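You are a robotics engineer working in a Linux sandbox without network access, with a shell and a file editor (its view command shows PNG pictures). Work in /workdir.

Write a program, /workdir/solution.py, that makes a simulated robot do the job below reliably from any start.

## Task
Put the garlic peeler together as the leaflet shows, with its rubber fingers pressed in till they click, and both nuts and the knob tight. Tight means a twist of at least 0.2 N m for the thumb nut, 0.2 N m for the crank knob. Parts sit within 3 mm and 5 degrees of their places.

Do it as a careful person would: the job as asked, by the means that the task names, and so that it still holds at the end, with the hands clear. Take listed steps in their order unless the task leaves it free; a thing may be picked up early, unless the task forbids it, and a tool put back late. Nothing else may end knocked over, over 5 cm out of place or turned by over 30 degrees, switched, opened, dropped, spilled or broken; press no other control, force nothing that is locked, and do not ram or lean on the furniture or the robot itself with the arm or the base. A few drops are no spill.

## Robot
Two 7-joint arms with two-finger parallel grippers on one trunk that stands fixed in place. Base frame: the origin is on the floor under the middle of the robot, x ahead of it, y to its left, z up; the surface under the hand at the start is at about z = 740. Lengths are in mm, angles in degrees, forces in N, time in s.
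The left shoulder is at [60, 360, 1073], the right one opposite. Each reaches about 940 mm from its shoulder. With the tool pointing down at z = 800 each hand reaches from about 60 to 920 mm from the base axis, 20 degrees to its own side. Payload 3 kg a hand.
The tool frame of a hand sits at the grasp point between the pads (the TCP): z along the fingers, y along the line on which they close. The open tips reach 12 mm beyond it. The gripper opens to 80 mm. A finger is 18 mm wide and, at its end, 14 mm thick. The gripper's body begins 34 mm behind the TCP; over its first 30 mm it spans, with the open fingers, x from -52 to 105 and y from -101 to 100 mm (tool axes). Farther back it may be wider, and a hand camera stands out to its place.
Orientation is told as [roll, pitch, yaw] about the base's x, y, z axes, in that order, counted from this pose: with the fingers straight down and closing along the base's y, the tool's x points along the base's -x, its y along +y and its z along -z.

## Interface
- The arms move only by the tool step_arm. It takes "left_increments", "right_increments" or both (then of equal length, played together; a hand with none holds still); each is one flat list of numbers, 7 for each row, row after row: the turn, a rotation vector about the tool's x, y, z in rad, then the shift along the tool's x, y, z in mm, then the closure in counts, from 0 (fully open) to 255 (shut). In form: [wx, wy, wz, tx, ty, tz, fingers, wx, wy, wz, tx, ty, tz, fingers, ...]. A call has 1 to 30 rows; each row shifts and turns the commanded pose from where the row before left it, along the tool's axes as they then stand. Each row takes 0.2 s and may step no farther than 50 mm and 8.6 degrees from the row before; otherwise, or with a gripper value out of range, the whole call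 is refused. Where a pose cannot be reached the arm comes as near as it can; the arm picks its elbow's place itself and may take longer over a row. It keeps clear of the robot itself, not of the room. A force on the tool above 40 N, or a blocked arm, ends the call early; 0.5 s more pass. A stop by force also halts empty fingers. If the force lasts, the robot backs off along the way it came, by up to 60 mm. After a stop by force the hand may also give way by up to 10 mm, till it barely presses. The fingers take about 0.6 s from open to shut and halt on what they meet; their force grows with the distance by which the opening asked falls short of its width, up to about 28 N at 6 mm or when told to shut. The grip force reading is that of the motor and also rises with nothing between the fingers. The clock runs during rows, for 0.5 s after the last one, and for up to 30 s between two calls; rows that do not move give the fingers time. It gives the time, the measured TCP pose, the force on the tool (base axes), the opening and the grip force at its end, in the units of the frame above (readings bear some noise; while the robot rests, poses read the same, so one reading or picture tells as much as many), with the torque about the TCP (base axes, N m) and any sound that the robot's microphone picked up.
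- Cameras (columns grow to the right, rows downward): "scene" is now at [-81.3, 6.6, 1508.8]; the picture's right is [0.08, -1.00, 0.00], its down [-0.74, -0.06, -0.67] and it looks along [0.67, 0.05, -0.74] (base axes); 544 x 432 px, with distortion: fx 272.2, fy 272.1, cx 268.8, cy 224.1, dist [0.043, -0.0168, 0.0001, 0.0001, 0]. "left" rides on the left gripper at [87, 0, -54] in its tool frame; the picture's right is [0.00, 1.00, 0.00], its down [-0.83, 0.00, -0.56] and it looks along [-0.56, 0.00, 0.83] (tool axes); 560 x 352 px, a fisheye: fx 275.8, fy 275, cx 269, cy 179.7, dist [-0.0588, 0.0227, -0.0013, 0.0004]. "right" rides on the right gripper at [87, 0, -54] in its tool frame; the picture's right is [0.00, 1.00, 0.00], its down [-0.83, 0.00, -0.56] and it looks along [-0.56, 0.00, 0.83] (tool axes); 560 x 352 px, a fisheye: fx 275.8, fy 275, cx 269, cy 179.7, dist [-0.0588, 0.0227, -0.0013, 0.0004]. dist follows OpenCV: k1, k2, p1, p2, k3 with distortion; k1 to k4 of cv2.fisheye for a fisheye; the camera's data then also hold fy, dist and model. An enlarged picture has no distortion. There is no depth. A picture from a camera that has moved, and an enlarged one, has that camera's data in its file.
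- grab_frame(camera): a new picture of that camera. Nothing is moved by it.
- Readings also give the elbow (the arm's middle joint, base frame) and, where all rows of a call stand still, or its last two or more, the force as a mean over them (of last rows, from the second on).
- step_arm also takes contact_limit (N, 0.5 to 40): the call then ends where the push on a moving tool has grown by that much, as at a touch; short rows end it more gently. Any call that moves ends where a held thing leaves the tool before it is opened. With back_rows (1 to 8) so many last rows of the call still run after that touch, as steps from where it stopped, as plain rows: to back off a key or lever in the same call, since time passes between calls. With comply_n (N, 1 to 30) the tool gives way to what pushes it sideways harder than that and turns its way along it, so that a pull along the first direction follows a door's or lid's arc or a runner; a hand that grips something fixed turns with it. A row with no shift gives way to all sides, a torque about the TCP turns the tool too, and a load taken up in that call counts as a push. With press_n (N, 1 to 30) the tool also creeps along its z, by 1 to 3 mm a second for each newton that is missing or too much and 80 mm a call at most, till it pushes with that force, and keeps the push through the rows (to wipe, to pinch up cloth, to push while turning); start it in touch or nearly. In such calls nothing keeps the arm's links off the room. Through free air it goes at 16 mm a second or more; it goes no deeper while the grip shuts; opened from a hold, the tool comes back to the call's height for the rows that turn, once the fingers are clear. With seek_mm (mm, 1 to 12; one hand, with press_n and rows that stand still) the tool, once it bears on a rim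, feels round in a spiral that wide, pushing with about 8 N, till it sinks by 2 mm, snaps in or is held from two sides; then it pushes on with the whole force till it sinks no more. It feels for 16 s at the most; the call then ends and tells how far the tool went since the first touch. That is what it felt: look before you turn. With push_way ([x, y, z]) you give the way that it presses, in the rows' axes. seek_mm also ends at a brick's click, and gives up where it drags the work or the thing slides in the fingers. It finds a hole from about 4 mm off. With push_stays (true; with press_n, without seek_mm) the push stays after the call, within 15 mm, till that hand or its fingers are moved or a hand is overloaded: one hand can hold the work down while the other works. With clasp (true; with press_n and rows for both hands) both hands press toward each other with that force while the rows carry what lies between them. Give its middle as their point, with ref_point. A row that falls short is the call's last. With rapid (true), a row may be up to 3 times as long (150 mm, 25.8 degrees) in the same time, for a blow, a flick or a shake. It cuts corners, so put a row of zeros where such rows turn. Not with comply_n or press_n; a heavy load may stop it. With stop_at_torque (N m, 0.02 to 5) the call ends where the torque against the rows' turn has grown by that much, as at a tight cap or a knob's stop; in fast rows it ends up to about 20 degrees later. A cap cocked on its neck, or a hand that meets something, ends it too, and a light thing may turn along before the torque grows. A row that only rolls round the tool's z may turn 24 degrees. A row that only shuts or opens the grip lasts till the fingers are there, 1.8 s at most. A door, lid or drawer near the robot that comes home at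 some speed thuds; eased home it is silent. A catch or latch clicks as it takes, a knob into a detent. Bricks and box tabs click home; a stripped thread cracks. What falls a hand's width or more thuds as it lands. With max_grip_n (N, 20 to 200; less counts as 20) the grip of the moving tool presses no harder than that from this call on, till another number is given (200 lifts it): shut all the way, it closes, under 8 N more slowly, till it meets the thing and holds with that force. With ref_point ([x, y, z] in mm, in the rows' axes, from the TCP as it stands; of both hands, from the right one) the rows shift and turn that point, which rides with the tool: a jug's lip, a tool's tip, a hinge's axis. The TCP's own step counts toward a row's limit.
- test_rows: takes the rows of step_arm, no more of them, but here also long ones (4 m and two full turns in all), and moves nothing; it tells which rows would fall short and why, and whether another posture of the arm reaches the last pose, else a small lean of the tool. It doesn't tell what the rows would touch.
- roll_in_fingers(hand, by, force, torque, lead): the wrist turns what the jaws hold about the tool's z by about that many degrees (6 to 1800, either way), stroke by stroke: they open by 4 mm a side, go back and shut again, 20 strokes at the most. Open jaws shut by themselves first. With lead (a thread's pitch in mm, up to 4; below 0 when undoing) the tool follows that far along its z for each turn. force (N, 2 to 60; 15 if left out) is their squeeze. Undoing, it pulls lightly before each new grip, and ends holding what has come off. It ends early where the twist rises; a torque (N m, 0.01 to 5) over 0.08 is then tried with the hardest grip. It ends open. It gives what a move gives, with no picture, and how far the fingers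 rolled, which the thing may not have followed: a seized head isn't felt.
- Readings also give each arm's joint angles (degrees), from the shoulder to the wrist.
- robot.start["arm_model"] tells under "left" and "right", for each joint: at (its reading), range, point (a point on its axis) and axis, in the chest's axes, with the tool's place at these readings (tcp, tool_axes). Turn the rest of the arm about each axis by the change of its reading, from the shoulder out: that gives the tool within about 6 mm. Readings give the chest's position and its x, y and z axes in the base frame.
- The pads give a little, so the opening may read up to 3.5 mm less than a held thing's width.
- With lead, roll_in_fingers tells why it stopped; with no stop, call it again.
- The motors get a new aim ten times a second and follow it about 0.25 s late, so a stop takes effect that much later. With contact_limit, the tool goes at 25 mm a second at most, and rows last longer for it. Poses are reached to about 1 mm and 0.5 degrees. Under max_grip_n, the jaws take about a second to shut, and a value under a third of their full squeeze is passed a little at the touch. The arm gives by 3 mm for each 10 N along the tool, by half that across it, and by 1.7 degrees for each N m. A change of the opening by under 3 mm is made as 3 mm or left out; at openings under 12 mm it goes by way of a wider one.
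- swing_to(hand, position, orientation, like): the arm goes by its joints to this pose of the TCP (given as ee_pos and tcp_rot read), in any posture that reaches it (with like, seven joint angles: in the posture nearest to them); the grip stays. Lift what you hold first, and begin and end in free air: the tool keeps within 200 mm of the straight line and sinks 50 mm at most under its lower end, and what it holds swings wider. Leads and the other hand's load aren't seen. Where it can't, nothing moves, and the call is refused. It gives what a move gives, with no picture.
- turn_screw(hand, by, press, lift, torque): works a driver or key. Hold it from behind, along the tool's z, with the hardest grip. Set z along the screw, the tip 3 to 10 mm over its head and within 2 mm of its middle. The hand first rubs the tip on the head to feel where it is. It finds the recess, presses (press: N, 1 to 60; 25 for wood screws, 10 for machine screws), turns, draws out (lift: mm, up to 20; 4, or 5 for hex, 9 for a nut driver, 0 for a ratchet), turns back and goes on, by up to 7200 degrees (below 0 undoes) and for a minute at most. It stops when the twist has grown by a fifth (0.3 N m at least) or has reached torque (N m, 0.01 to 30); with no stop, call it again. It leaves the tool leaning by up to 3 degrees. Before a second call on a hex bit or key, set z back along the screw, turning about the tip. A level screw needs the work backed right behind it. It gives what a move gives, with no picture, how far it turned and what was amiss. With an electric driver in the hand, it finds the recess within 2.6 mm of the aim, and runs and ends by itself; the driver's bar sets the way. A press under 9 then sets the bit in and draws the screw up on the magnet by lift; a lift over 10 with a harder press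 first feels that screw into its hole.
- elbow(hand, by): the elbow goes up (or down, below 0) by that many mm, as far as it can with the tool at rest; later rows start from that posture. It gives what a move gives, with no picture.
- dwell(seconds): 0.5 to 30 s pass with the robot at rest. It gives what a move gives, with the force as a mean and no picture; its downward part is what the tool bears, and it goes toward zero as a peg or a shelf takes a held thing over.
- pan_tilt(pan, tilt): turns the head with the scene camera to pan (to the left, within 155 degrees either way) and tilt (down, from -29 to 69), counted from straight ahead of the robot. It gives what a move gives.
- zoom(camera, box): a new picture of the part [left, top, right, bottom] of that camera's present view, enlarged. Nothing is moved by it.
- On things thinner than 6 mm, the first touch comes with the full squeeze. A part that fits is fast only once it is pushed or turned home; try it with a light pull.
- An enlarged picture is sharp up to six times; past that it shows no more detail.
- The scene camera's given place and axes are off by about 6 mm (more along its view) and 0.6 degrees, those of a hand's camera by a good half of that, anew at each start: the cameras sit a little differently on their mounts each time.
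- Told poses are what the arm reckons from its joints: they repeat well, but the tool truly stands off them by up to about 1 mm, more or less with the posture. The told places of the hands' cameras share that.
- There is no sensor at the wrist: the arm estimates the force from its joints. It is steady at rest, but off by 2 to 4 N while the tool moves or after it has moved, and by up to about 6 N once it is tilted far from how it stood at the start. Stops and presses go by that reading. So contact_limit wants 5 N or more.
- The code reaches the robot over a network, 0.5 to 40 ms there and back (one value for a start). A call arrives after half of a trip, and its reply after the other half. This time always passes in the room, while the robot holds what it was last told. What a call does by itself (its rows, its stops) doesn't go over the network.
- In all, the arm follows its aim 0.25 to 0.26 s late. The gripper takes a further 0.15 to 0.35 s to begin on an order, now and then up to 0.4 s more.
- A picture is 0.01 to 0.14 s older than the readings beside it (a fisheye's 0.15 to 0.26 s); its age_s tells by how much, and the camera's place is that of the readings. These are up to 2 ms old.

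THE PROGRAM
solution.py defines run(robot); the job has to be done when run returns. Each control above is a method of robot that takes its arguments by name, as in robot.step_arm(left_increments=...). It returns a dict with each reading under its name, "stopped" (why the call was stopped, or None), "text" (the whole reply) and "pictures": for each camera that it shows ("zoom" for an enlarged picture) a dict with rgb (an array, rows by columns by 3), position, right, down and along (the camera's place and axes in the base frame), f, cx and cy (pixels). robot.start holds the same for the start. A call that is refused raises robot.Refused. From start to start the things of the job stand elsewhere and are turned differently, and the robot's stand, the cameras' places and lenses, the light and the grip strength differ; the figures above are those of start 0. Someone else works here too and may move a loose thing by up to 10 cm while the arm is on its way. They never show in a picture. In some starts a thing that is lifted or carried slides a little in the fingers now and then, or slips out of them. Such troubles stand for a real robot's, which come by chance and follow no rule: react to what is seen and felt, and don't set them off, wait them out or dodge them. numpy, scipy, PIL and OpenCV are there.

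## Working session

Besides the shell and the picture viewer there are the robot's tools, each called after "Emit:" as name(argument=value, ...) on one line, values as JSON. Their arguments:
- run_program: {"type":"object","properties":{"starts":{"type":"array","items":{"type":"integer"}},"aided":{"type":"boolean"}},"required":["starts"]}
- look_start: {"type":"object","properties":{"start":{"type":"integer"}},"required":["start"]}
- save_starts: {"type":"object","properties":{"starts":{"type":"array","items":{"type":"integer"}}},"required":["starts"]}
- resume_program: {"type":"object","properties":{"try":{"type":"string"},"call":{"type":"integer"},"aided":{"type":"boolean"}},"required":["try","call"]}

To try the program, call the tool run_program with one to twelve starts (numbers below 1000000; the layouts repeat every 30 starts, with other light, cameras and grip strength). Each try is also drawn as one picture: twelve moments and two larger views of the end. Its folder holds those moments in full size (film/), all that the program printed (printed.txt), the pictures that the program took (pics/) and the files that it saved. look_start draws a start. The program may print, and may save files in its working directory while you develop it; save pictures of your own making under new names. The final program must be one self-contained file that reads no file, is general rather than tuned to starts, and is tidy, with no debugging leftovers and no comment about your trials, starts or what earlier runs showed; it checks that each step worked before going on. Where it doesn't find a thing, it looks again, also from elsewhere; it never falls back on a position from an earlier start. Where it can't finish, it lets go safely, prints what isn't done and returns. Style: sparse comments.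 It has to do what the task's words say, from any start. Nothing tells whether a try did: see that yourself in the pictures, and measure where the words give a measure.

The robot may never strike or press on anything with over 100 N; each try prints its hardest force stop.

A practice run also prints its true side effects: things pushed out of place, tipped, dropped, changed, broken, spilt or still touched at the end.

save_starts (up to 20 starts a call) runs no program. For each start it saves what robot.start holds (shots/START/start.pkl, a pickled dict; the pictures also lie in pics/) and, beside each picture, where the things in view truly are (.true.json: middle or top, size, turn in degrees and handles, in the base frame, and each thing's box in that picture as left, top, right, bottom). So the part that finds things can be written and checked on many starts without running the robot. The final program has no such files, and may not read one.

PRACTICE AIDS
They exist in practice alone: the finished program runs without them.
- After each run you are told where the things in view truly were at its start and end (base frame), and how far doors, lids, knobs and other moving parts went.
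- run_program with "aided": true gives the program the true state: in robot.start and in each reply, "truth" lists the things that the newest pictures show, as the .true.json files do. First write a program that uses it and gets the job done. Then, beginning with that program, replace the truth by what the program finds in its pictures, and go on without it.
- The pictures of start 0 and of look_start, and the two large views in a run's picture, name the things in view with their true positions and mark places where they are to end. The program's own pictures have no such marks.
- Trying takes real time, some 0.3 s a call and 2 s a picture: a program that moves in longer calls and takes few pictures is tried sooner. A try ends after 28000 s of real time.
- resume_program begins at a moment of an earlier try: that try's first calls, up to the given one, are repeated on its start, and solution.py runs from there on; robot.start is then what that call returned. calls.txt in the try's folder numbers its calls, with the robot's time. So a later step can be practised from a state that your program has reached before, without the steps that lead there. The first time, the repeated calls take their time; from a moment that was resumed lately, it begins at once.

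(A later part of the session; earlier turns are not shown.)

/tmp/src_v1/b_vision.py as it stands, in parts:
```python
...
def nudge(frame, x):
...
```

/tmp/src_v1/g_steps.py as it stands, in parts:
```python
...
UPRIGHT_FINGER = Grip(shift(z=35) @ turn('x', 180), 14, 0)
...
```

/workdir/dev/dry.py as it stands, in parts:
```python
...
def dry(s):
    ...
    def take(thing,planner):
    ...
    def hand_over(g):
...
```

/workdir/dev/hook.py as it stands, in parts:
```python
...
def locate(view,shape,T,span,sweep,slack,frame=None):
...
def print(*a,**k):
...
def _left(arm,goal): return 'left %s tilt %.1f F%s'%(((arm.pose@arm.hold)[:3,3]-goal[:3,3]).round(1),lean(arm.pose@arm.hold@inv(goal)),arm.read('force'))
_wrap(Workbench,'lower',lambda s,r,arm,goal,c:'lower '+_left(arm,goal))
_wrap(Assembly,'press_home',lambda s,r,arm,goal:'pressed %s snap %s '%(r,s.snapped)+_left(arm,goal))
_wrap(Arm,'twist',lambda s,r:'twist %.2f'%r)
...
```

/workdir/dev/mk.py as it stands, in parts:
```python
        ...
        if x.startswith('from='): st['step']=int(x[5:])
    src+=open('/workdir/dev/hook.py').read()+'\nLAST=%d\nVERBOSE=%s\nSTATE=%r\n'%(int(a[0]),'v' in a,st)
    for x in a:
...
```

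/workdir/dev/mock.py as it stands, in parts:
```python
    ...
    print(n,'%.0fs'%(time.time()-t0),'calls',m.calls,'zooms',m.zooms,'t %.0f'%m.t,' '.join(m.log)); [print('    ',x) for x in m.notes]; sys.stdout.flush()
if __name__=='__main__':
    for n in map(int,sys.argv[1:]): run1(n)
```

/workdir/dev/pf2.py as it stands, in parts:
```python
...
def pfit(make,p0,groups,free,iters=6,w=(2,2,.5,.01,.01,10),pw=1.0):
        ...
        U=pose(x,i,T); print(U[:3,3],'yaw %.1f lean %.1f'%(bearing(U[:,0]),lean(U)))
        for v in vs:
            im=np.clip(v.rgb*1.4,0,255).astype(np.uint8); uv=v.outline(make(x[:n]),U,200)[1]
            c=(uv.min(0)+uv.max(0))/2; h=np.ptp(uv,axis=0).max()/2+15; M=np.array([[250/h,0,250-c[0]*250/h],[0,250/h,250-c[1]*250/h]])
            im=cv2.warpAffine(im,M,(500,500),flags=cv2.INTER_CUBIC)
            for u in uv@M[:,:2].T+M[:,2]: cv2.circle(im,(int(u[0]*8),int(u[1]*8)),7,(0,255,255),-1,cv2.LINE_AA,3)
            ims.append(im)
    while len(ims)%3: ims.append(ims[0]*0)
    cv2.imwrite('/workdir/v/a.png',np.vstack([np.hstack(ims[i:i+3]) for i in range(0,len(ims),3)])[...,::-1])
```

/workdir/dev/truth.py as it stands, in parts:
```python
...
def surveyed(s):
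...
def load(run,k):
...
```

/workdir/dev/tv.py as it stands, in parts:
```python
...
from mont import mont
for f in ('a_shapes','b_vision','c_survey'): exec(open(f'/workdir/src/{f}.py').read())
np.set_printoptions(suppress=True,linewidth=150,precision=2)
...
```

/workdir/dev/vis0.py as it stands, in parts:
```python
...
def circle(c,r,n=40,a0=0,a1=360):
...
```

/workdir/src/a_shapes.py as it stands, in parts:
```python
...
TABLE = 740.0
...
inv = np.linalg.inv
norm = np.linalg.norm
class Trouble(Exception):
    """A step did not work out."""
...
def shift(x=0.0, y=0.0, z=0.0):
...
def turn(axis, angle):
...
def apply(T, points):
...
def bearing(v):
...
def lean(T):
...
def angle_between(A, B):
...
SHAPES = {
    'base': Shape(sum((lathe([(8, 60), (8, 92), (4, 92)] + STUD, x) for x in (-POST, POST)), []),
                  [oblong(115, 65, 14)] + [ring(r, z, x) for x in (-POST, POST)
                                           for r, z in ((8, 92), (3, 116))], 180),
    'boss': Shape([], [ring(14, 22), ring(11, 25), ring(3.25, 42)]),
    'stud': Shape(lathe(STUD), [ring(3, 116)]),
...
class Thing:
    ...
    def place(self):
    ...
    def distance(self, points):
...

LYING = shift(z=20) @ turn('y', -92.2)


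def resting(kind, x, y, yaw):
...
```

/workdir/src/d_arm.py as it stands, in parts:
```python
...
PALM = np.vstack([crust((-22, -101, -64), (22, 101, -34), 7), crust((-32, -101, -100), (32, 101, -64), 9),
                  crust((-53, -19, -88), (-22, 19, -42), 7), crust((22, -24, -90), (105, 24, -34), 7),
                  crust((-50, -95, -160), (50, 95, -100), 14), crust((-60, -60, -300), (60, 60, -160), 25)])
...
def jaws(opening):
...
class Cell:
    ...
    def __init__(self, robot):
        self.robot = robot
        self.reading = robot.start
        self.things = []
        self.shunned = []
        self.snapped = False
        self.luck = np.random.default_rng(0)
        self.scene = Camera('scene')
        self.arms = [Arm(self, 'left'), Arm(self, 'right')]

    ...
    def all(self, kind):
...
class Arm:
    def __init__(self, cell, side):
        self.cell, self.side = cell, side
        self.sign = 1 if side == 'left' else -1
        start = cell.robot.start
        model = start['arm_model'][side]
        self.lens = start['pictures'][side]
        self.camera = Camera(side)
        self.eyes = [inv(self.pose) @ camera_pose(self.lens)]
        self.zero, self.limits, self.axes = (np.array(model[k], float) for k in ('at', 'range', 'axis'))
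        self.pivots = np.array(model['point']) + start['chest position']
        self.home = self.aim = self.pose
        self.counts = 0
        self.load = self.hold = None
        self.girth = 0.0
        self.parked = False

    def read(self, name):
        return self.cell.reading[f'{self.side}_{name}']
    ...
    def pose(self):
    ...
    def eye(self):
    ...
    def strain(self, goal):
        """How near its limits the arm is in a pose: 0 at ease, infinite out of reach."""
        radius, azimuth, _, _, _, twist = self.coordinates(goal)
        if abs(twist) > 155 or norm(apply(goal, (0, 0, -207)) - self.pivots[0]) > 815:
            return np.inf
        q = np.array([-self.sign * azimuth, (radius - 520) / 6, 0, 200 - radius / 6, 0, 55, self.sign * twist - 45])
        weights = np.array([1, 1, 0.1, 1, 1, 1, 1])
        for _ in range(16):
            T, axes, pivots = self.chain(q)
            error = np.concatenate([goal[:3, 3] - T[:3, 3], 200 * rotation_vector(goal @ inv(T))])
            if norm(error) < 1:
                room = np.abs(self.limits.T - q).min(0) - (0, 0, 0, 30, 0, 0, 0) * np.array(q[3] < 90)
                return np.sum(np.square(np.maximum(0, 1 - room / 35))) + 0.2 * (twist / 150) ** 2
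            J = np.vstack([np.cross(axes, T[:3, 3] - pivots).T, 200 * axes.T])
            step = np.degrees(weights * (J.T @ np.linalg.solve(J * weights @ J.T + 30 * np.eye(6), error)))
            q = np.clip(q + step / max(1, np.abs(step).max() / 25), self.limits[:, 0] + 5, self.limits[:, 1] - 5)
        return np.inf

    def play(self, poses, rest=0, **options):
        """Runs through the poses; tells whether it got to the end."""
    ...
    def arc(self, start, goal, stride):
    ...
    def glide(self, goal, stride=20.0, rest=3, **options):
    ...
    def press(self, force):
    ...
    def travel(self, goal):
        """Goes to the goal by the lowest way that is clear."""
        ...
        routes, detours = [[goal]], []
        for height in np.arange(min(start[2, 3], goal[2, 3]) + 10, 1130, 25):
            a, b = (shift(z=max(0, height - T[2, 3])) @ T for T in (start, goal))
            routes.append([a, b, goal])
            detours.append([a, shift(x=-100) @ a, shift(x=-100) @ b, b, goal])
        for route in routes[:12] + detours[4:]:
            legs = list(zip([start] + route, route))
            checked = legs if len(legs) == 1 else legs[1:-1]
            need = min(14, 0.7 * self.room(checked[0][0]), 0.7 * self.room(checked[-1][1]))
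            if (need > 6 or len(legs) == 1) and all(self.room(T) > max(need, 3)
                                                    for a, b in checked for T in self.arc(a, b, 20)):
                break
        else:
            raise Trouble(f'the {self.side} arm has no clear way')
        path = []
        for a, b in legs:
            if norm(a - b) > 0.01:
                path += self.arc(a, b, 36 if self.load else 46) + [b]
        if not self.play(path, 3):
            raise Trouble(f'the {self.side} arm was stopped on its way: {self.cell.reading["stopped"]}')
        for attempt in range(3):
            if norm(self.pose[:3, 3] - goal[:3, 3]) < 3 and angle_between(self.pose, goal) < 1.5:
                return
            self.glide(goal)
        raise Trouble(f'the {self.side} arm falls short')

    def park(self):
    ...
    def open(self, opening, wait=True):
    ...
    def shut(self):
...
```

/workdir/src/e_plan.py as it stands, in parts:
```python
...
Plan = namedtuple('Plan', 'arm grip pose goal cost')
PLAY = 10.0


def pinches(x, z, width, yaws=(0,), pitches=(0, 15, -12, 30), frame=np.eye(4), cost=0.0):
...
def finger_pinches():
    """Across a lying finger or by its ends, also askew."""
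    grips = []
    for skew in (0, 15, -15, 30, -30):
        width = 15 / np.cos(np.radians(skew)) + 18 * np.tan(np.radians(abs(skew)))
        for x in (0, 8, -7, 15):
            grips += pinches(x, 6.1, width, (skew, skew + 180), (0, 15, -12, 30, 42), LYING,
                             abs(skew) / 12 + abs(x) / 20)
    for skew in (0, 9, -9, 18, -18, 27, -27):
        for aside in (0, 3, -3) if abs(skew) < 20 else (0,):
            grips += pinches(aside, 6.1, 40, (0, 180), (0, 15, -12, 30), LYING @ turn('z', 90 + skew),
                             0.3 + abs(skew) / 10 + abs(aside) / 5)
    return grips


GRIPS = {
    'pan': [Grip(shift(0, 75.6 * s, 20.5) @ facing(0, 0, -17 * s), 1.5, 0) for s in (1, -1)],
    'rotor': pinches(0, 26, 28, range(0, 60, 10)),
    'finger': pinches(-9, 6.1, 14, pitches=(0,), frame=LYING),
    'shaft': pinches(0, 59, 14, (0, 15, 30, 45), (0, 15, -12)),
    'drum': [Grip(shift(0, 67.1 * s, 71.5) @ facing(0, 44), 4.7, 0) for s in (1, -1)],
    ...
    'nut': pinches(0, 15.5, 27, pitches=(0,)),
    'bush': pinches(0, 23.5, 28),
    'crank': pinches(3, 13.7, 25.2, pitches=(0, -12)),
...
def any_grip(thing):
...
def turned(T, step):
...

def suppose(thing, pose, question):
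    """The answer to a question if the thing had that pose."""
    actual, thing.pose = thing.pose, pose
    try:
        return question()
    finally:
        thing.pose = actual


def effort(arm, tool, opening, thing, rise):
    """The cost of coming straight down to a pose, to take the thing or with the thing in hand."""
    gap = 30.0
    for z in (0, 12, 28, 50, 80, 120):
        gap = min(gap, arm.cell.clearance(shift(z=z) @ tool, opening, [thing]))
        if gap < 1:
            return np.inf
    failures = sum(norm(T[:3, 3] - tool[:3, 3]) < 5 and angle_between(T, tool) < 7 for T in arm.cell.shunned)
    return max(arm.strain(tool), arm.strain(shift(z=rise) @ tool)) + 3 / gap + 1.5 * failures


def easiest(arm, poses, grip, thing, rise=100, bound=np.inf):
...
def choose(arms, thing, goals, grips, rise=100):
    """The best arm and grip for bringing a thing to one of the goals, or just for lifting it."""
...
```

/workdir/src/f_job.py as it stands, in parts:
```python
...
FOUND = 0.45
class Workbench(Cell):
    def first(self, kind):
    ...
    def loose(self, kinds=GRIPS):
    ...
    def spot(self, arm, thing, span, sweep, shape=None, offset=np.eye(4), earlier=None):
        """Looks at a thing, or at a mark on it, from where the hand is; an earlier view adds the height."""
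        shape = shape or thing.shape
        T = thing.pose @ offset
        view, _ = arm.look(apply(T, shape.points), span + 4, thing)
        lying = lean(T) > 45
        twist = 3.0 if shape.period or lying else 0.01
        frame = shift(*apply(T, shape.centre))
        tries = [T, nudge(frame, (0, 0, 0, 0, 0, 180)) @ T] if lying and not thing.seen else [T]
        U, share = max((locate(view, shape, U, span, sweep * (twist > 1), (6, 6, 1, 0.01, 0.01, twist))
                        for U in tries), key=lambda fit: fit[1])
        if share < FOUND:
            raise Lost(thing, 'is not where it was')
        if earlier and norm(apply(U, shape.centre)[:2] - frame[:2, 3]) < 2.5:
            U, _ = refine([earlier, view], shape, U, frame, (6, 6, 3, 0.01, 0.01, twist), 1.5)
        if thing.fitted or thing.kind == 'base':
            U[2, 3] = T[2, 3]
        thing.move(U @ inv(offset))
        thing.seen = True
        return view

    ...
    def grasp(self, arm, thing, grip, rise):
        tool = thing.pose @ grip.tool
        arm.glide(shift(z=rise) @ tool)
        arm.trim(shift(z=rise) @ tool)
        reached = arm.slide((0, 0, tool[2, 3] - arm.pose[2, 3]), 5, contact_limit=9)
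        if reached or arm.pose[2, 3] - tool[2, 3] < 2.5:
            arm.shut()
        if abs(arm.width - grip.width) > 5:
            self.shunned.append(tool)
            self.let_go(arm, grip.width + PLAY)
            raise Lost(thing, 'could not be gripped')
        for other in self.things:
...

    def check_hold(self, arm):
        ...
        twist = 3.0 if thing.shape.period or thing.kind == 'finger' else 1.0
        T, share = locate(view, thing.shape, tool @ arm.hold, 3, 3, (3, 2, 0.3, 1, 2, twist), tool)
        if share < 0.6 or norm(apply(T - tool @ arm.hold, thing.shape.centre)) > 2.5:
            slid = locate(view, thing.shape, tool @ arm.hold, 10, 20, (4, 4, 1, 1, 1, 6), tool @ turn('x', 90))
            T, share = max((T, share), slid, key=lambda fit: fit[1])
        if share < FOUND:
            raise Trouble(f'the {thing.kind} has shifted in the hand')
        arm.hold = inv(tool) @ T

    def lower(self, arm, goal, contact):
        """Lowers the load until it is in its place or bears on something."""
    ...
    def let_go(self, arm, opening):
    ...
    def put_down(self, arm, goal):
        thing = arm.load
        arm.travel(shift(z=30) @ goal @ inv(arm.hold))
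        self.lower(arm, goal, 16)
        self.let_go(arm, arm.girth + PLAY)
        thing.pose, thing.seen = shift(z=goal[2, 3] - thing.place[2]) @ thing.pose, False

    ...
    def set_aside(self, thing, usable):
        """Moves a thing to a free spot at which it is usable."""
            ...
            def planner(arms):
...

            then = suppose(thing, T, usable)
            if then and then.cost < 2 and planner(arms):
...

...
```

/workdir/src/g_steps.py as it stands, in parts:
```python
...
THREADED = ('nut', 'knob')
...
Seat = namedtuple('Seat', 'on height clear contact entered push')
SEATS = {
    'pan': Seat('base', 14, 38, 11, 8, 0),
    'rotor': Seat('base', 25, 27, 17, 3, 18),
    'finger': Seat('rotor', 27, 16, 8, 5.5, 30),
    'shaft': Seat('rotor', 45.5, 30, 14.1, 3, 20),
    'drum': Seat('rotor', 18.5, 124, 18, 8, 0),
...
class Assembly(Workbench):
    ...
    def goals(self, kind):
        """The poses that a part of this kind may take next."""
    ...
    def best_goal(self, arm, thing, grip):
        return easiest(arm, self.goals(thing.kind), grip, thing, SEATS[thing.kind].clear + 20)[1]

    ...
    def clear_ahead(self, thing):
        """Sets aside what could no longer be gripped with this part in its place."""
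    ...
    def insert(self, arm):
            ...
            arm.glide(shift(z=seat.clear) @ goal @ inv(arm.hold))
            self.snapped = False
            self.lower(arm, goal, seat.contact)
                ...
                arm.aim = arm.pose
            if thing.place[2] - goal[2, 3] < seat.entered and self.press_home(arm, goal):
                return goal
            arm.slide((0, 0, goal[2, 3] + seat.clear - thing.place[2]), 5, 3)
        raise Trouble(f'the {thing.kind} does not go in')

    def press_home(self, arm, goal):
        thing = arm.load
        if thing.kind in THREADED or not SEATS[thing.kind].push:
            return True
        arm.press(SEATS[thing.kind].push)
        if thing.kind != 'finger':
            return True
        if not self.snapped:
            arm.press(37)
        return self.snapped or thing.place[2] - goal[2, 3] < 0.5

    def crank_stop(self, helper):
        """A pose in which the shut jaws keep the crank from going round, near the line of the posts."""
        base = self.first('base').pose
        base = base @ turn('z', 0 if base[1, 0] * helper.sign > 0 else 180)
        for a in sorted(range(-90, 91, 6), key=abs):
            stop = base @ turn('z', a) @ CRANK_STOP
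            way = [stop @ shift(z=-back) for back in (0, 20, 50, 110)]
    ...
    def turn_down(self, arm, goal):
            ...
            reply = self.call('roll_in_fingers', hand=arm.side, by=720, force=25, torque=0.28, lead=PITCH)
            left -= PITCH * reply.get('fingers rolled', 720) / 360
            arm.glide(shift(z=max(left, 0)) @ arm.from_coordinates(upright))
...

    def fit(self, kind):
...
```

```bash
cd /workdir; cat > /tmp/t1.py <<'EOF'
exec(open('/workdir/dev/truth.py').read())
from scipy.spatial.transform import Rotation
for r,k in(('026_start0',150),('026_start13',130),('026_start5',140)):
    v,name,T,span,sweep,slack,frame,U=load(r,k)
    for a in (0,3,5.5,7):
        S=T@shift(14)@turn('y',a)@shift(-14)
        V,sh=locate(v,SHAPES[name],S,span,sweep,slack)
        print(r,a,'%.2f'%sh,(V-S)[:3,3],end=' | ')
    print()
v,name,T,span,sweep,slack,frame,U=load('026_start0',105)
tool=frame
for dz in (0,7,14,21):
    t=time.time(); S=shift(z=-dz)@T
    V,sh=locate(v,SHAPES[name],S,5,16,(4,4,1,1,1,6),tool@turn('x',90)); print(dz,'%.2f'%sh,(inv(tool)@V)[:3,3]-(inv(tool)@T)[:3,3],lean(V),time.time()-t)
EOF
timeout 300 python /tmp/t1.py
```

```text
026_start0 0 0.42 [-0.6  6.6  0.6] | 026_start0 3 0.51 [-1.3  5.7  0.5] | 026_start0 5.5 0.70 [-0.1  0.9  0. ] | 026_start0 7 0.70 [-0.1  2.1  1.7] | 
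026_start13 0 0.43 [5.3 3.1 0.3] | 026_start13 3 0.45 [ 4.   2.1 -0.1] | 026_start13 5.5 0.76 [ 0.   0.  -0.3] | 026_start13 7 0.72 [1.3 0.7 1. ] | 
026_start5 0 0.41 [ 1.2  5.7 -0.1] | 026_start5 3 0.45 [1.4 6.9 0.7] | 026_start5 5.5 0.74 [-0.4 -1.  -0.9] | 026_start5 7 0.69 [0.3 1.1 0.9] | 
0 0.40 [ 8.  -1.1  7.6] 7.02250246904238 0.10580945014953613
7 0.45 [ 6.  -0.9 13.7] 12.32336935164687 0.11866044998168945
14 0.96 [-0.2 -0.7 22.5] 1.2346725788378918 0.11911201477050781
21 0.95 [-0.2 -0.7 22.5] 1.2504132324923116 0.12761306762695312
```

```bash
cd /workdir; python - <<'EOF'
import re
def sub(f,a,b,n=1):
    s=open(f).read(); assert s.count(a)>=1,(f,a); assert n==0 or s.count(a)==n,(f,a,s.count(a)); open(f,'w').write(s.replace(a,b))
A,D,E,F,G=('src/%s.py'%n for n in('a_shapes','d_arm','e_plan','f_job','g_steps'))
# shunning per arm, inside strain
sub(D,"        self.shunned = []\n        self.snapped","        self.snapped")
sub(D,"        self.girth = 0.0\n        self.parked = False\n","        self.girth = 0.0\n        self.parked = False\n        self.shunned = []\n")
sub(D,"""        if abs(twist) > 155 or norm(apply(goal, (0, 0, -207)) - self.pivots[0]) > 815:
            return np.inf
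""","""        across = max(0, -self.sign * azimuth - 57) / 10
        if abs(twist) > 155 or across > 1 or norm(apply(goal, (0, 0, -207)) - self.pivots[0]) > 815:
            return np.inf
        failures = sum(norm(T[:3, 3] - goal[:3, 3]) < gap and angle_between(T, goal) < angle
                       for T, gap, angle in self.shunned)
        strain = 0.2 * (twist / 150) ** 2 + across ** 2 + 1.5 * failures
""")
sub(D,"return np.sum(np.square(np.maximum(0, 1 - room / 35))) + 0.2 * (twist / 150) ** 2","return strain + np.sum(np.square(np.maximum(0, 1 - room / 35)))")
sub(E,"""    failures = sum(norm(T[:3, 3] - tool[:3, 3]) < 5 and angle_between(T, tool) < 7 for T in arm.cell.shunned)
    return max(arm.strain(tool), arm.strain(shift(z=rise) @ tool)) + 3 / gap + 1.5 * failures""",
"""    return max(arm.strain(tool), arm.strain(shift(z=rise) @ tool)) + 3 / gap""")
sub(F,"self.shunned.append(tool)","arm.shunned.append((tool, 5, 7))")
sub(D,"""            need = min(14, 0.7""","""            need = min(22 if self.load else 14, 0.7""")
sub(D,"""        if not self.play(path, 3):
            raise Trouble(f'the {self.side} arm was stopped on its way: {self.cell.reading["stopped"]}')
        for attempt in range(3):
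            if norm(self.pose[:3, 3] - goal[:3, 3]) < 3 and angle_between(self.pose, goal) < 1.5:
                return
            self.glide(goal)
        raise Trouble(f'the {self.side} arm falls short')
""","""        if self.load and len(path) > 2:
            path[-2:] = self.arc(path[-3], goal, 12)
        free = self.play(path, 3)
        for _ in range(3):
            if norm(self.pose[:3, 3] - goal[:3, 3]) < 3 and angle_between(self.pose, goal) < 1.5:
                return
            free = free and self.glide(goal)
        self.shunned.append((goal, 60, 25))
        raise Trouble(f'the {self.side} arm ' + ('falls short' if free else 'was stopped on its way'))
""")
# grips
sub(E,"for x in (0, 8, -7, 15):","for x in (0, 7, -7) if skew else (0, 7, -7, 13):")
sub(E,"'bush': pinches(0, 23.5, 28),","'bush': pinches(0, 24, 28),")
# sagging crank
sub(A,"LYING = shift(z=20) @ turn('y', -92.2)\n","LYING = shift(z=20) @ turn('y', -92.2)\nSAGGING = shift(14) @ turn('y', 5.5) @ shift(-14)\n")
sub(F,"""        tries = [T, nudge(frame, (0, 0, 0, 0, 0, 180)) @ T] if lying and not thing.seen else [T]
""","""        tries = [T, nudge(frame, (0, 0, 0, 0, 0, 180)) @ T] if lying and not thing.seen else [T]
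        tries += [T @ SAGGING] if thing.kind == 'crank' and T[2, 3] > TABLE + 100 else []
""")
# hold
sub(F,"""        T, share = locate(view, thing.shape, tool @ arm.hold, 3, 3, (3, 2, 0.3, 1, 2, twist), tool)
        if share < 0.6 or norm(apply(T - tool @ arm.hold, thing.shape.centre)) > 2.5:
            slid = locate(view, thing.shape, tool @ arm.hold, 10, 20, (4, 4, 1, 1, 1, 6), tool @ turn('x', 90))
            T, share = max((T, share), slid, key=lambda fit: fit[1])
        if share < FOUND:
            raise Trouble(f'the {thing.kind} has shifted in the hand')
        arm.hold = inv(tool) @ T
""","""        held = tool @ arm.hold
        fits = [locate(view, thing.shape, held, 3, 3, (3, 2, 0.3, 1, 2, twist), tool)]
        for drop in (0, 8, 16, 24):
            T, share = max(fits, key=lambda fit: fit[1])
            if share < 0.55 or not drop and (share < 0.65 or norm(apply(T - held, thing.shape.centre)) > 2.5):
                fits.append(locate(view, thing.shape, shift(z=-drop) @ held, 6, 18, (4, 4, 1, 1, 1, 6),
                                   tool @ turn('x', 90)))
        T, share = max(fits, key=lambda fit: fit[1])
        if share >= FOUND:
            arm.hold = inv(tool) @ T
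        if share < FOUND or norm(apply(inv(T) @ tool - inv(held) @ tool, (0, 0, 0))) > 7 or angle_between(T, held) > 12:
            raise Trouble(f'the {thing.kind} has slid in the hand')
""")
sub(F,"""        arm.travel(shift(z=30) @ goal @ inv(arm.hold))
        self.lower(arm, goal, 16)
""","""        arm.travel(shift(z=40) @ goal @ inv(arm.hold))
        self.lower(arm, goal, 30)
""")
sub(G,"return easiest(arm, self.goals(thing.kind), grip, thing, SEATS[thing.kind].clear + 20)[1]",
      "goals = [shift(z=2) @ T for T in self.goals(thing.kind)]\n        _, goal = easiest(arm, goals, grip, thing, SEATS[thing.kind].clear + 20)\n        return None if goal is None else shift(z=-2) @ goal")
sub(G,"'shaft': Seat('rotor', 45.5, 30, 14.1, 3, 20),","'shaft': Seat('rotor', 45.5, 45, 14.1, 3, 20),")
sub(G,"""        arm.press(SEATS[thing.kind].push)
        if thing.kind != 'finger':
            return True
        if not self.snapped:
            arm.press(37)
        return self.snapped or thing.place[2] - goal[2, 3] < 0.5
""","""        for force in (SEATS[thing.kind].push,) if thing.kind != 'finger' else (18, 30):
            arm.press(force)
            if self.snapped or thing.kind != 'finger':
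                return True
        self.let_go(arm, arm.girth + PLAY)
        arm.shut()
        arm.glide(goal @ UPRIGHT_FINGER.tool @ shift(z=-24), 6)
        arm.press(34)
        return True
""")
sub(G,"reply.get('fingers rolled', 720)","reply['fingers rolled']")
EOF
grep -n "press_home" -A16 src/g_steps.py | sed -n 18,50p
```

```text
180-        return True
181-
182-    def crank_stop(self, helper):
183-        """A pose in which the shut jaws keep the crank from going round, near the line of the posts."""
184-        base = self.first('base').pose
```

```bash
cd /workdir; python - <<'EOF'
def sub(f,a,b,n=1):
    s=open(f).read(); assert s.count(a)==n,(f,a,s.count(a)); open(f,'w').write(s.replace(a,b))
A,D,E,F,G=('src/%s.py'%n for n in('a_shapes','d_arm','e_plan','f_job','g_steps'))
s=open(G).read(); i=s.index("    def press_home"); j=s.index("    def crank_stop")
s=s[:i]+'''    def press_home(self, arm, goal):
        """Pushes the load home; a finger that does not click in the jaws is pushed on its top."""
        kind = arm.load.kind
        if kind != 'finger':
            if SEATS[kind].push and kind not in THREADED:
                arm.press(SEATS[kind].push)
            return
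        for force in (18, 30):
            if not self.snapped:
                arm.press(force)
        if not self.snapped:
            self.let_go(arm, arm.girth + PLAY)
            arm.shut()
            arm.glide(goal @ UPRIGHT_FINGER.tool @ shift(z=-24), 6)
            arm.press(34)

'''+s[j:]
open(G,'w').write(s)
sub(G,"""            if thing.place[2] - goal[2, 3] < seat.entered and self.press_home(arm, goal):
                return goal
""","""            if thing.place[2] - goal[2, 3] < seat.entered:
                self.press_home(arm, goal)
                return goal
""")
sub(F,"""        if share >= FOUND:
            arm.hold = inv(tool) @ T
        if share < FOUND or norm(apply(inv(T) @ tool - inv(held) @ tool, (0, 0, 0))) > 7 or angle_between(T, held) > 12:
""","""        slide = inv(T) @ held
        if share >= FOUND:
            arm.hold = inv(tool) @ T
        if share < FOUND or norm(apply(slide - np.eye(4), inv(arm.hold)[:3, 3])) > 7 or angle_between(T, held) > 12:
""")
sub('dev/hook.py',"'pressed %s snap %s '%(r,s.snapped)+_left(arm,goal)","'pressed snap %s '%s.snapped+_left(arm,goal)")
EOF
ls /tmp/sv*.pkl | wc -l; (timeout 550 python dev/dry.py 0 1 2 3 4 5 6 7 8 9 > /tmp/d1.txt & timeout 550 python dev/dry.py 10 11 12 13 14 15 16 17 18 19 > /tmp/d2.txt; wait); cat /tmp/d1.txt /tmp/d2.txt | sed -E 's/ [a-z]{2}:[lr]0\.[0-9]( |$)/ /g; s/ [a-z]{2}:[lr]0\.[0-9]( |$)/ /g' | cut -c1-420
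```

```text
20
0 18s  fi:l0.5 MOVE(finger l [ 445 -166]>[460 -30] 4.0) {rotor 0.69 z858} MOVE(finger r [ 575 -149]>[460 -30] 4.4) {rotor 0.63 z858} MOVE(finger r [ 454 -344]>[500 -30] 1.1) {rotor 0.53 z858} {rotor 0.45 z895} {rotor 0.35 z908} dr:r1.8 ba:l1.6 nu:l1.0 nu:l3.1 {bearing 0.50 z921} bu:l1.7 cr:l1.0 stop 0.0 a0
1 31s  fi:l0.4 MOVE(drum r [ 636 -169]>[ 660 -150] 0.2) {rotor 0.69 z858} MOVE(finger l [566 -35]>[466 -46] 6.9) {rotor 0.63 z858} fi:r1.6 MOVE(finger l [ 347 -241]>[494 -74] 2.5) {rotor 0.53 z859} fi:l1.5 {rotor 0.43 z895} MOVE(bar r [455 100]>[ 480 -180] 2.9) MOVE(bush l [682  50]>[420   0] 1.1) {rotor 0.37 z907} dr:r1.7 ba:l1.2 nu:r1.1 nu:r1.2 {bearing 0.50 z921} bu:r1.6 cr:l1.6 stop 0.0 a0
2 20s  fi:r0.5 {rotor 0.69 z859} fi:l1.0 MOVE(drum l [ 664 -178]>[ 690 -150] 0.3) MOVE(finger r [ 565 -247]>[466  74] 1.4) {rotor 0.61 z858} MOVE(finger r [ 667 -266]>[466 -44] 1.6) {rotor 0.51 z859} {rotor 0.45 z895} MOVE(bar r [555  62]>[510 240] 2.3) {rotor 0.32 z890} dr:l1.8 ba:l1.0 nu:r1.0 nu:l1.2 {bearing 0.50 z922} bu:l1.6 MOVE(crank l [510 418]>[477  60] 1.0) cr:l1.0 stop 0.0 a0
3 19s  fi:r0.5 {rotor 0.63 z858} fi:r1.0 MOVE(finger r [680  18]>[490 -60] 4.0) {rotor 0.53 z859} {rotor 0.45 z895} {rotor 0.36 z908} dr:r1.7 MOVE(bar r [451 157]>[570 -60] 2.8) ba:l1.0 nu:l1.7 nu:r1.9 bu:l3.3 stop 0.0 a0
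4 17s  fi:r0.2 {rotor 0.69 z858} MOVE(finger l [ 548 -187]>[436  14] 3.9) {rotor 0.63 z858} MOVE(finger r [ 659 -281]>[436 -14] 4.5) {rotor 0.53 z859} {rotor 0.45 z895} MOVE(bar l [581  66]>[570 210] 2.8) {rotor 0.36 z953} dr:l1.8 ba:l1.0 nu:l1.0 nu:l1.0 {bearing 0.48 z906} bu:r1.7 cr:l1.0 stop 0.0 a0
5 11s  fi:l0.3 {rotor 0.66 z875} {rotor 0.61 z859} fi:l1.9 MOVE(finger l [622 -50]>[466  44] 0.8) {rotor 0.52 z866} {rotor 0.45 z895} MOVE(bar l [555 123]>[ 600 -120] 0.9) {rotor 0.37 z924} dr:r1.8 ba:l1.1 nu:l1.0 nu:r1.0 {bearing 0.50 z921} bu:l1.6 cr:l1.1 stop 0.0 a0
6 20s  fi:l0.2 MOVE(finger l [ 541 -201]>[ 550 -120] 4.5) MOVE(finger l [ 415 -209]>[464  44] 0.9) {rotor 0.63 z858} MOVE(finger r [ 542 -265]>[464  44] 3.1) {rotor 0.51 z858} {rotor 0.45 z895} {rotor 0.35 z907} dr:r1.8 FAIL(the bar is out of reach [550.  43.]) nu:l1.0 nu:l1.1 {bearing 0.50 z921} bu:l1.6 cr:l1.0 stop 0.0 a0
7 23s  fi:r0.5 MOVE(drum r [ 620 -235]>[510 210] 0.2) {rotor 0.69 z858} MOVE(finger r [ 515 -344]>[450 -80] 5.5) {rotor 0.63 z858} fi:l1.9 MOVE(finger r [ 504 -181]>[480 -40] 3.8) {rotor 0.53 z858} fi:r1.5 {rotor 0.43 z894} {rotor 0.37 z908} dr:l1.7 ba:l2.7 nu:r1.0 nu:l1.0 {bearing 0.50 z921} bu:l1.6 cr:l1.3 stop 0.0 a0
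8 18s  fi:l0.6 MOVE(finger l [ 455 -106]>[510  10] 4.0) {rotor 0.67 z875} {rotor 0.64 z851} MOVE(finger r [ 571 -134]>[460   0] 4.2) {rotor 0.53 z858} {rotor 0.45 z895} MOVE(bar l [576  93]>[510 270] 2.5) {rotor 0.40 z891} dr:r1.8 ba:l1.0 nu:l1.0 nu:r1.0 {bearing 0.50 z921} bu:l1.9 cr:l1.3 stop 0.0 a0
9 25s  ro:l1.4 fi:r1.6 MOVE(finger r [494 -56]>[466 -16] 3.5) MOVE(finger l [ 454 -173]>[490   0] 4.4) {rotor 0.61 z859} MOVE(finger l [ 313 -161]>[490   0] 2.5) {rotor 0.53 z859} {rotor 0.45 z895} MOVE(bar l [465 150]>[ 480 -120] 3.2) {rotor 0.40 z891} dr:l1.7 ba:r1.6 nu:l1.0 nu:r1.0 {bearing 0.50 z922} bu:l1.6 cr:l1.2 stop 0.0 a0
10 19s  fi:r0.4 {rotor 0.69 z858} MOVE(finger l [ 391 -162]>[540 -10] 1.9) {rotor 0.63 z858} MOVE(finger l [483 -72]>[540 -10] 3.8) {rotor 0.51 z858} {rotor 0.45 z895} MOVE(bar r [509 146]>[ 570 -150] 2.3) {rotor 0.41 z902} dr:r1.7 ba:l1.0 nu:l1.0 nu:r1.0 {bearing 0.48 z913} bu:r1.7 cr:l1.0 stop 0.0 a0
11 20s  ro:l1.3 fi:r1.0 fi:r1.2 MOVE(finger l [ 433 -214]>[ 480 -110] 6.0) MOVE(finger l [ 336 -133]>[ 480 -110] 1.4) {rotor 0.61 z859} MOVE(finger l [ 444 -255]>[ 510 -110] 1.8) {rotor 0.53 z859} fi:l1.2 {rotor 0.45 z895} {rotor 0.35 z908} dr:r1.7 ba:l2.7 nu:l1.0 nu:r1.3 {bearing 0.50 z921} bu:r2.1 cr:l1.2 stop 0.0 a0
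12 21s  fi:r0.5 fi:l2.0 MOVE(finger r [ 502 -331]>[ 494 -136] 2.4) MOVE(finger r [ 333 -365]>[404 -44] 4.1) {rotor 0.63 z859} MOVE(shaft l [ 387 -295]>[390  30] 0.7) MOVE(finger r [ 446 -326]>[404 -44] 3.2) {rotor 0.51 z859} {rotor 0.45 z894} {rotor 0.36 z907} dr:r1.7 ba:l3.5 nu:r1.0 nu:r1.0 {bearing 0.50 z922} bu:l1.6 cr:l1.5 stop 0.0 a0
13 19s  ro:r1.2 fi:r1.7 MOVE(finger r [ 284 -280]>[450 -40] 8.2) {rotor 0.63 z858} MOVE(finger l [ 355 -303]>[450 -80] 1.9) {rotor 0.53 z858} {rotor 0.43 z895} {rotor 0.40 z904} dr:l1.7 ba:r1.0 nu:l1.1 nu:r1.6 {bearing 0.50 z921} bu:r1.7 cr:l1.4 kn:l1.6 stop 0.0 a0
14 19s  fi:l0.4 MOVE(finger r [ 621 -369]>[436 -16] 2.8) MOVE(finger l [ 484 -120]>[480 -20] 1.0) {rotor 0.63 z859} MOVE(finger l [ 420 -325]>[470 -30] 1.0) {rotor 0.53 z858} {rotor 0.44 z895} MOVE(bar l [538 -45]>[600 120] 2.5) {rotor 0.36 z907} dr:r1.8 ba:r1.4 nu:r1.2 nu:l1.1 {bearing 0.50 z921} bu:r1.8 stop 0.0 a0
15 17s  fi:l0.7 fi:r0.4/0.7 MOVE(finger r [ 622 -133]>[496  16] 3.2) {rotor 0.63 z859} MOVE(finger l [ 517 -276]>[494  44] 3.4) {rotor 0.53 z858} {rotor 0.44 z895} MOVE(bar l [591 102]>[600 300] 2.5) {rotor 0.37 z907} dr:r1.7 ba:l1.0 nu:r1.0 nu:l3.3 {bearing 0.50 z922} bu:l1.6 stop 0.0 a0
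16 36s  fi:l0.5 MOVE(finger r [612 -34]>[480 -10] 3.7) MOVE(finger l [535 -20]>[480 -10] 5.2) {rotor 0.63 z858} MOVE(finger l [318 -96]>[480 -10] 3.6) {rotor 0.51 z858} {rotor 0.45 z895} MOVE(bar r [464 147]>[600 -30] 4.2) {rotor 0.40 z891} dr:l1.7 ba:l1.6 nu:l1.2 nu:r1.1 {bearing 0.50 z921} bu:r1.9 cr:l1.4 stop 0.0 a0
17 25s  MOVE(finger l [726  22]>[560   0] 1.3) fi:r1.2 MOVE(finger l [496  88]>[464  46] 1.5) {rotor 0.69 z858} MOVE(finger l [510 -53]>[540 -10] 1.1) {rotor 0.61 z858} MOVE(finger l [ 496 -125]>[540 -10] 4.6) {rotor 0.53 z858} {rotor 0.45 z895} MOVE(bar l [522 156]>[480 270] 4.8) {rotor 0.40 z903} dr:l1.8 ba:r1.4 nu:r1.2 nu:l1.3 {bearing 0.48 z913} bu:r1.7 cr:l1.5 stop 0.0 a0
18 16s  fi:r2.0 MOVE(finger r [ 584 -381]>[436  16] 3.7) MOVE(finger l [ 397 -198]>[450  10] 0.9) {rotor 0.63 z858} {rotor 0.53 z858} {rotor 0.44 z895} {rotor 0.39 z962} dr:r1.7 ba:r3.6 nu:l1.0 nu:l2.6/0.9 {bearing 0.50 z921} bu:l1.9 cr:l1.1 MOVE(knob r [ 361 -392]>[450 -60] 1.6) stop 0.0 a0
19 18s  fi:l0.5 {rotor 0.69 z858} fi:r2.8 MOVE(finger l [ 485 -137]>[496 -76] 2.3) {rotor 0.63 z858} MOVE(finger l [ 323 -235]>[510 -70] 3.5) {rotor 0.51 z858} {rotor 0.43 z895} {rotor 0.41 z903} dr:r1.7 ba:l1.9 nu:l1.0 nu:r1.0 bu:l2.8 cr:l1.3 stop 0.0 a0
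```

```bash
cd /workdir; cat > dev/map.py <<'EOF'
exec(open('/workdir/dev/truth.py').read())
def draw(job,c,r,size=600,marks=()):
    im=np.full((size,size,3),230,np.uint8); k=size/2/r
    px=lambda P:np.column_stack([size/2-k*(P[:,1]-c[1]),size/2-k*(P[:,0]-c[0])]).astype(np.int32)
    for t in sorted(job.things,key=lambda t:t.bounds[1,2]):
        for s in t.solids or [t.cloud]:
            h=cv2.convexHull(px(apply(t.pose,s))); cv2.polylines(im,[h],True,(0,0,200) if t.kind=='finger' else (0,0,0),1)
        cv2.putText(im,t.kind[:5],tuple(px(t.place[None])[0].tolist()),0,.4,(200,0,0))
    for P in marks:
        for p in px(P): cv2.circle(im,tuple(p.tolist()),1,(0,150,0),-1)
    return im
if __name__=='__main__':
    ims=[draw(surveyed(int(s)),(520,0),520,700) for s in sys.argv[1:]]
    cv2.imwrite('/workdir/v/a.png',np.hstack(ims)[100:600])
EOF
timeout 100 python dev/map.py 12 6
```

```text
(no output)
```

View /workdir/v/a.png

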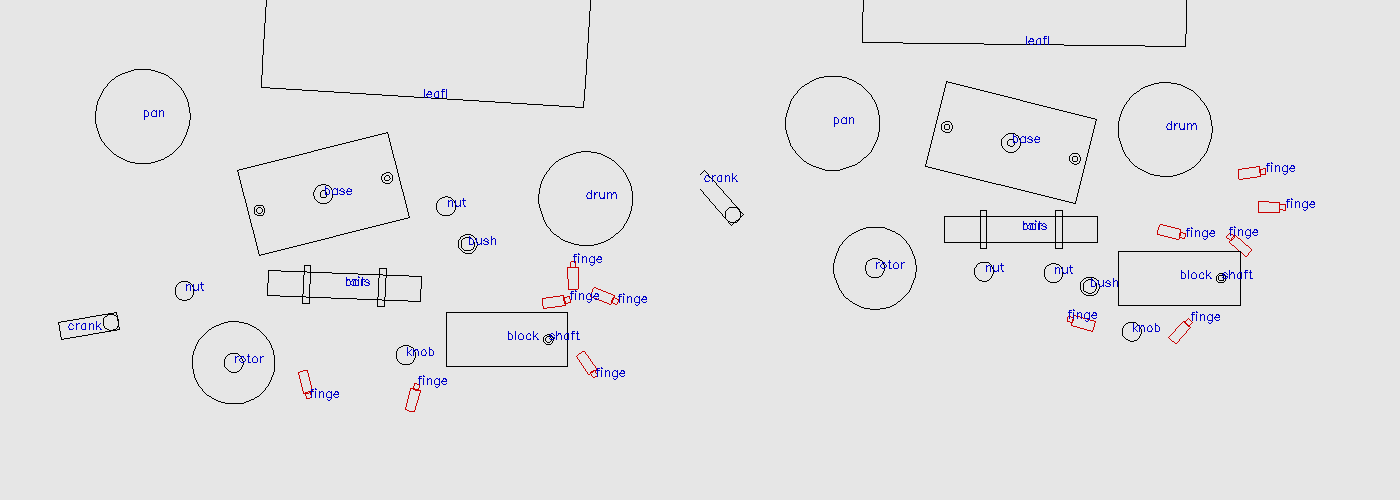

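```bash
cd /workdir; cat > /tmp/ed.py <<'EOF'
def sub(f,a,b,n=1):
    s=open(f).read(); assert s.count(a)==n,(f,a,s.count(a)); open(f,'w').write(s.replace(a,b))
def between(f,a,b,new):
    s=open(f).read(); i=s.index(a); j=s.index(b,i+1) if b else len(s); open(f,'w').write(s[:i]+new+s[j:])
A,B,C,D,E,F,G=('/workdir/src/%s.py'%n for n in('a_shapes','b_vision','c_survey','d_arm','e_plan','f_job','g_steps'))
EOF
python - <<'EOF'
exec(open('/tmp/ed.py').read())
between(F,"    def make_room","def required",'''    def grippable(self, thing):
        return choose(self.arms, thing, None, any_grip(thing))

    def make_room(self, thing):
        """Moves a neighbour that keeps the hands from a thing."""
        neighbours = sorted(self.loose(), key=lambda other: other.distance(thing.place[None])[0])[1:6]
        for other in sorted(neighbours, key=lambda other: other.kind == 'shaft'):
            if suppose(other, shift(), lambda: self.grippable(thing)) and self.grippable(other):
                return self.set_aside(other, lambda: self.grippable(thing) and self.grippable(other))
        raise Trouble(f'the {thing.kind} is out of reach')


def cheapest(things, planner):
    plans = [(planner(thing), thing) for thing in things]
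    return min((pair for pair in plans if pair[0]), key=lambda pair: pair[0].cost, default=(None, None))[1]


''')
between(G,"    def clear_ahead","    def hand_over",'''    def clear_ahead(self, thing):
        """Sets aside what could no longer be gripped with this part in its place."""
        goal = self.goals(thing.kind)[0]
        for other in self.loose() * 2:
            def grippable():
                return self.grippable(other)

            near = other.kind != thing.kind and norm(other.place - goal[:3, 3]) < 260
            if near and not suppose(thing, goal, grippable) and suppose(thing, shift(), grippable):
                self.set_aside(other, lambda: suppose(thing, goal, lambda: self.planner(other, self.arms)))

    def fetch(self, kind):
        """Gets a part of this kind into the hand that will fit it."""
        parts = self.loose([kind])
        if not parts:
            raise Trouble(f'a {kind} is not to be seen')
        if kind in ('pan', 'shaft', 'drum', 'bar'):
            self.clear_ahead(parts[0])
        for _ in range(5):
            thing = cheapest(parts, lambda part: self.planner(part, self.arms))
            if thing:
                plan = self.take(thing, lambda arms: self.planner(thing, arms))
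                if plan:
                    return self.hand_over(plan.arm) if kind == 'finger' else plan.arm
            else:
                thing = cheapest(parts, self.grippable) or parts[0]
                self.set_aside(thing, lambda: self.planner(thing, self.arms))
        raise Trouble(f'the {kind} is out of reach')

''')
EOF
cat > dev/dryall.sh <<'EOF'
cd /workdir; (timeout 560 python dev/dry.py 0 1 2 3 4 5 6 7 8 9 > /tmp/d1.txt 2>&1 & timeout 560 python dev/dry.py 10 11 12 13 14 15 16 17 18 19 > /tmp/d2.txt 2>&1; wait); cat /tmp/d1.txt /tmp/d2.txt | sed -E 's/ \{[^}]*\}//g; s/ [a-z]{2}:[lr][01]\.[0-9](\/0\.[0-9])?//g; s/MOVE\((..)[a-z]* ([lr]) \[[^]]*\]>\[[^]]*\] ([0-9.]*)\)/M\1\2\3/g; s/stop 0.0 a0//' | cut -c1-300
EOF
sh dev/dryall.sh
```

```text
0 24s  Mfir0.9 Mfir3.9 Mfil4.0 nu:l3.1 
1 39s  Mfil1.0 Mfil1.5 Mdrr0.2 Mfil6.9 Mbal2.8 Mbul1.9 bu:r2.8 
2 23s  Mfir3.9 Mdrr0.3 Mfir4.1 Mbar2.4 Mcrl2.1 
3 21s  Mfir4.0 Mbar2.8 bu:l3.3 
4 21s  Mfil3.9 Mfir4.5 Mbal2.8 
5 14s  Mfil0.8 Mbal0.9 
6 25s  Mfil0.9 Mfir1.0 Mfir3.1 FAIL(the bar is out of reach [550.  43.]) 
7 39s  Mfir3.3 Mdrr0.3 Mfir3.3 Mfir3.8 ba:l2.7 
8 30s  Mfil0.7 Mfil5.6 Mfir4.5 Mbal2.6 
9 32s  Mfil1.6 Mfil1.5 Mfir3.5 Mbal3.2 
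10 24s  Mfil1.9 Mfil3.8 Mbar2.3 
11 23s  Mfil1.9 Mfil1.4 Mfil6.4 ba:l2.7 bu:r2.1 
12 29s  fi:l2.0 Mfir2.4 Mfir4.1 Mdrr0.2 Mfil3.6 ba:l3.5 
13 20s  Mfil1.9 Mfir7.6 
14 21s  Mfir0.8 Mfil1.1 Mfir2.8 Mbal2.5 
15 23s  Mfir3.2 Mfil3.4 Mbal2.5 nu:l3.3 
16 45s  Mfir3.7 Mfil3.6 Mfil5.2 Mbar4.2 
17 37s  Mfil1.3 Mfil1.2/1.5 Mfir1.5 Mfil3.4 Mbal4.8 
18 24s  fi:r2.0 Mfil0.7 Mfir3.5 ba:r3.6 nu:l2.6/0.9 Mknr1.6 
19 26s  fi:r2.8 Mfil2.3 Mfil3.5 bu:l2.8 
```

```bash
cd /workdir; python - <<'EOF'
exec(open('/tmp/ed.py').read())
between(E,"def suppose","def effort",'''def suppose(poses, question, *arguments):
    """The answer to a question if things had other poses."""
    actual = {thing: thing.pose for thing in poses}
    for thing, pose in poses.items():
        thing.pose = pose
    answer = question(*arguments)
    for thing, pose in actual.items():
        thing.pose = pose
    return answer


''')
sub(E,"PLAY = 10.0\n","PLAY = 10.0\nAWAY = shift()\n")
sub(F,"suppose(thing, T, usable)","suppose({thing: T}, usable)")
sub(F,"suppose(other, shift(), lambda: self.grippable(thing))","suppose({other: AWAY}, self.grippable, thing)")
between(G,"    def clear_ahead","    def fetch",'''    def clear_ahead(self, thing):
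        """Sets aside what could no longer be gripped with this part in its place."""
        fitted = {thing: self.goals(thing.kind)[0]}
        for other in self.loose() * 2:
            alone = {part: AWAY for part in self.loose() if part is not other} | fitted
            near = other.kind != thing.kind and norm(other.place - fitted[thing][:3, 3]) < 260
            if near and not suppose(alone, self.grippable, other):
                self.set_aside(other, lambda: suppose(fitted, self.planner, other, self.arms))

''')
EOF
sh dev/dryall.sh
```

```text
0 28s  Mfir0.9 Mfir3.9 Mfil4.0 nu:l3.1 
1 43s  Mfil1.0 Mfil1.5 Mdrr0.2 Mfil6.9 Mbal2.8 Mbul1.9 bu:r2.8 
2 28s  Mfir3.9 Mdrr0.3 Mfir4.1 Mbar2.4 Mcrl2.1 
3 25s  Mfir4.0 Mbar2.8 bu:l3.3 
4 24s  Mfil3.9 Mfir4.5 Mbal2.8 
5 14s  Mfil0.8 Mbal0.9 
6 20s  Mfil0.9 Mfir1.0 Mfir3.1 FAIL(the bar is out of reach [ 478. -254.]) FAIL(the bar is out of reach [ 699. -171.]) FAIL(the bar is out of reach [550.  43.]) 
7 32s  Mfir3.3 Mdrr0.3 Mfir3.3 Mfir3.8 ba:l2.7 
8 24s  Mfil0.7 Mfil5.6 Mfir4.5 Mbal2.6 
9 26s  Mfil1.6 Mfil1.5 Mfir3.5 Mbal3.2 
10 29s  Mfil1.9 Mfil3.8 Mbar2.3 
11 27s  Mfil1.9 Mfil1.4 Mfil6.4 ba:l2.7 bu:r2.1 
12 35s  fi:l2.0 Mfir2.4 Mfir4.1 Mdrr0.2 Mfil3.6 ba:l3.5 
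13 24s  Mfil1.9 Mfir7.6 
14 24s  Mfir0.8 Mfil1.1 Mfir2.8 Mbal2.5 
15 23s  Mfir3.2 Mfil3.4 Mbal2.5 nu:l3.3 
16 40s  Mfir3.7 Mfil3.6 Mfil5.2 Mbar4.2 
17 30s  Mfil1.3 Mfil1.2/1.5 Mfir1.5 Mfil3.4 Mbal4.8 
18 20s  fi:r2.0 Mfil0.7 Mfir3.5 ba:r3.6 nu:l2.6/0.9 Mknr1.6 
19 21s  fi:r2.8 Mfil2.3 Mfil3.5 bu:l2.8 
```

```bash
cd /workdir; cat > /tmp/t2.py <<'EOF'
exec(open('/workdir/dev/truth.py').read())
job=surveyed(6)
bar=job.first('bar'); print([(t.kind,t.place[:2],round(bearing(t.pose[:,0]))) for t in job.things if t.kind in('bar','base','drum','block','shaft')])
for k in ('pan','rotor'):
    t=job.first(k); t.pose=job.goals(k)[0]; t.fitted=True
for t in job.all('finger'): t.pose=AWAY
print('now',job.grippable(bar))
for o in job.loose():
    if o is not bar:
        p=suppose({o:AWAY},job.grippable,bar); print(o.kind,p and round(p.cost,1),end='; ')
print()
for g in GRIPS['bar']:
    for T in turned(bar.pose,180):
        U=T@g.tool; P=np.vstack([apply(U,PALM),apply(U,np.vstack(jaws(48)))])
        bl={t.kind:int(t.distance(P).min()) for t in job.things if t is not bar and t.distance(P).min()<3}
        print(g.tool[0,3].round(),round(180-lean(g.tool)),round(bearing(-U[:,0])),['%.1f'%a.strain(U) for a in job.arms],bl,end=' | ')
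    print()
EOF
timeout 300 python /tmp/t2.py | cut -c1-230 | head -14
```

```text
[('base', array([679.2,  57.8]), 76), ('bar', array([550.3,  42.6]), 90), ('block', array([ 478.2, -192.3]), -90), ('shaft', array([ 478.1, -254.3]), -90), ('drum', array([ 699. , -171.2]), -3)]
now Plan(arm=<__main__.Arm object at 0x7efeedf756d0>, grip=Grip(tool=array([[-1.,  0.,  0.,  0.],
       [ 0.,  1.,  0.,  0.],
       [ 0.,  0., -1., 13.],
       [ 0.,  0.,  0.,  1.]]), width=38, cost=0.0), pose=array([[  0. ,  -1. ,  -0. , 550.3],
       [  1. ,   0. ,  -0. ,  42.6],
       [  0. ,  -0. ,   1. , 752. ],
       [  0. ,   0. ,   0. ,   1. ]]), goal=array([[  0. ,  -1. ,  -0. , 550.3],
       [  1. ,   0. ,  -0. ,  42.6],
       [  0. ,  -0. ,   1. , 752. ],
       [  0. ,   0. ,   0. ,   1. ]]), cost=np.float64(0.8175394068973895))
shaft 0.8; drum 0.8; finger 0.8; finger 0.8; finger 0.8; finger 0.8; finger 0.8; finger 0.8; knob 0.8; bush 0.8; nut 0.8; nut 0.8; crank 0.8; 
0.0 0 90 ['inf', '0.0'] {} | 0.0 0 -90 ['0.0', 'inf'] {} | 
0.0 15 90 ['inf', '0.0'] {} | 0.0 15 -90 ['0.0', 'inf'] {} | 
```

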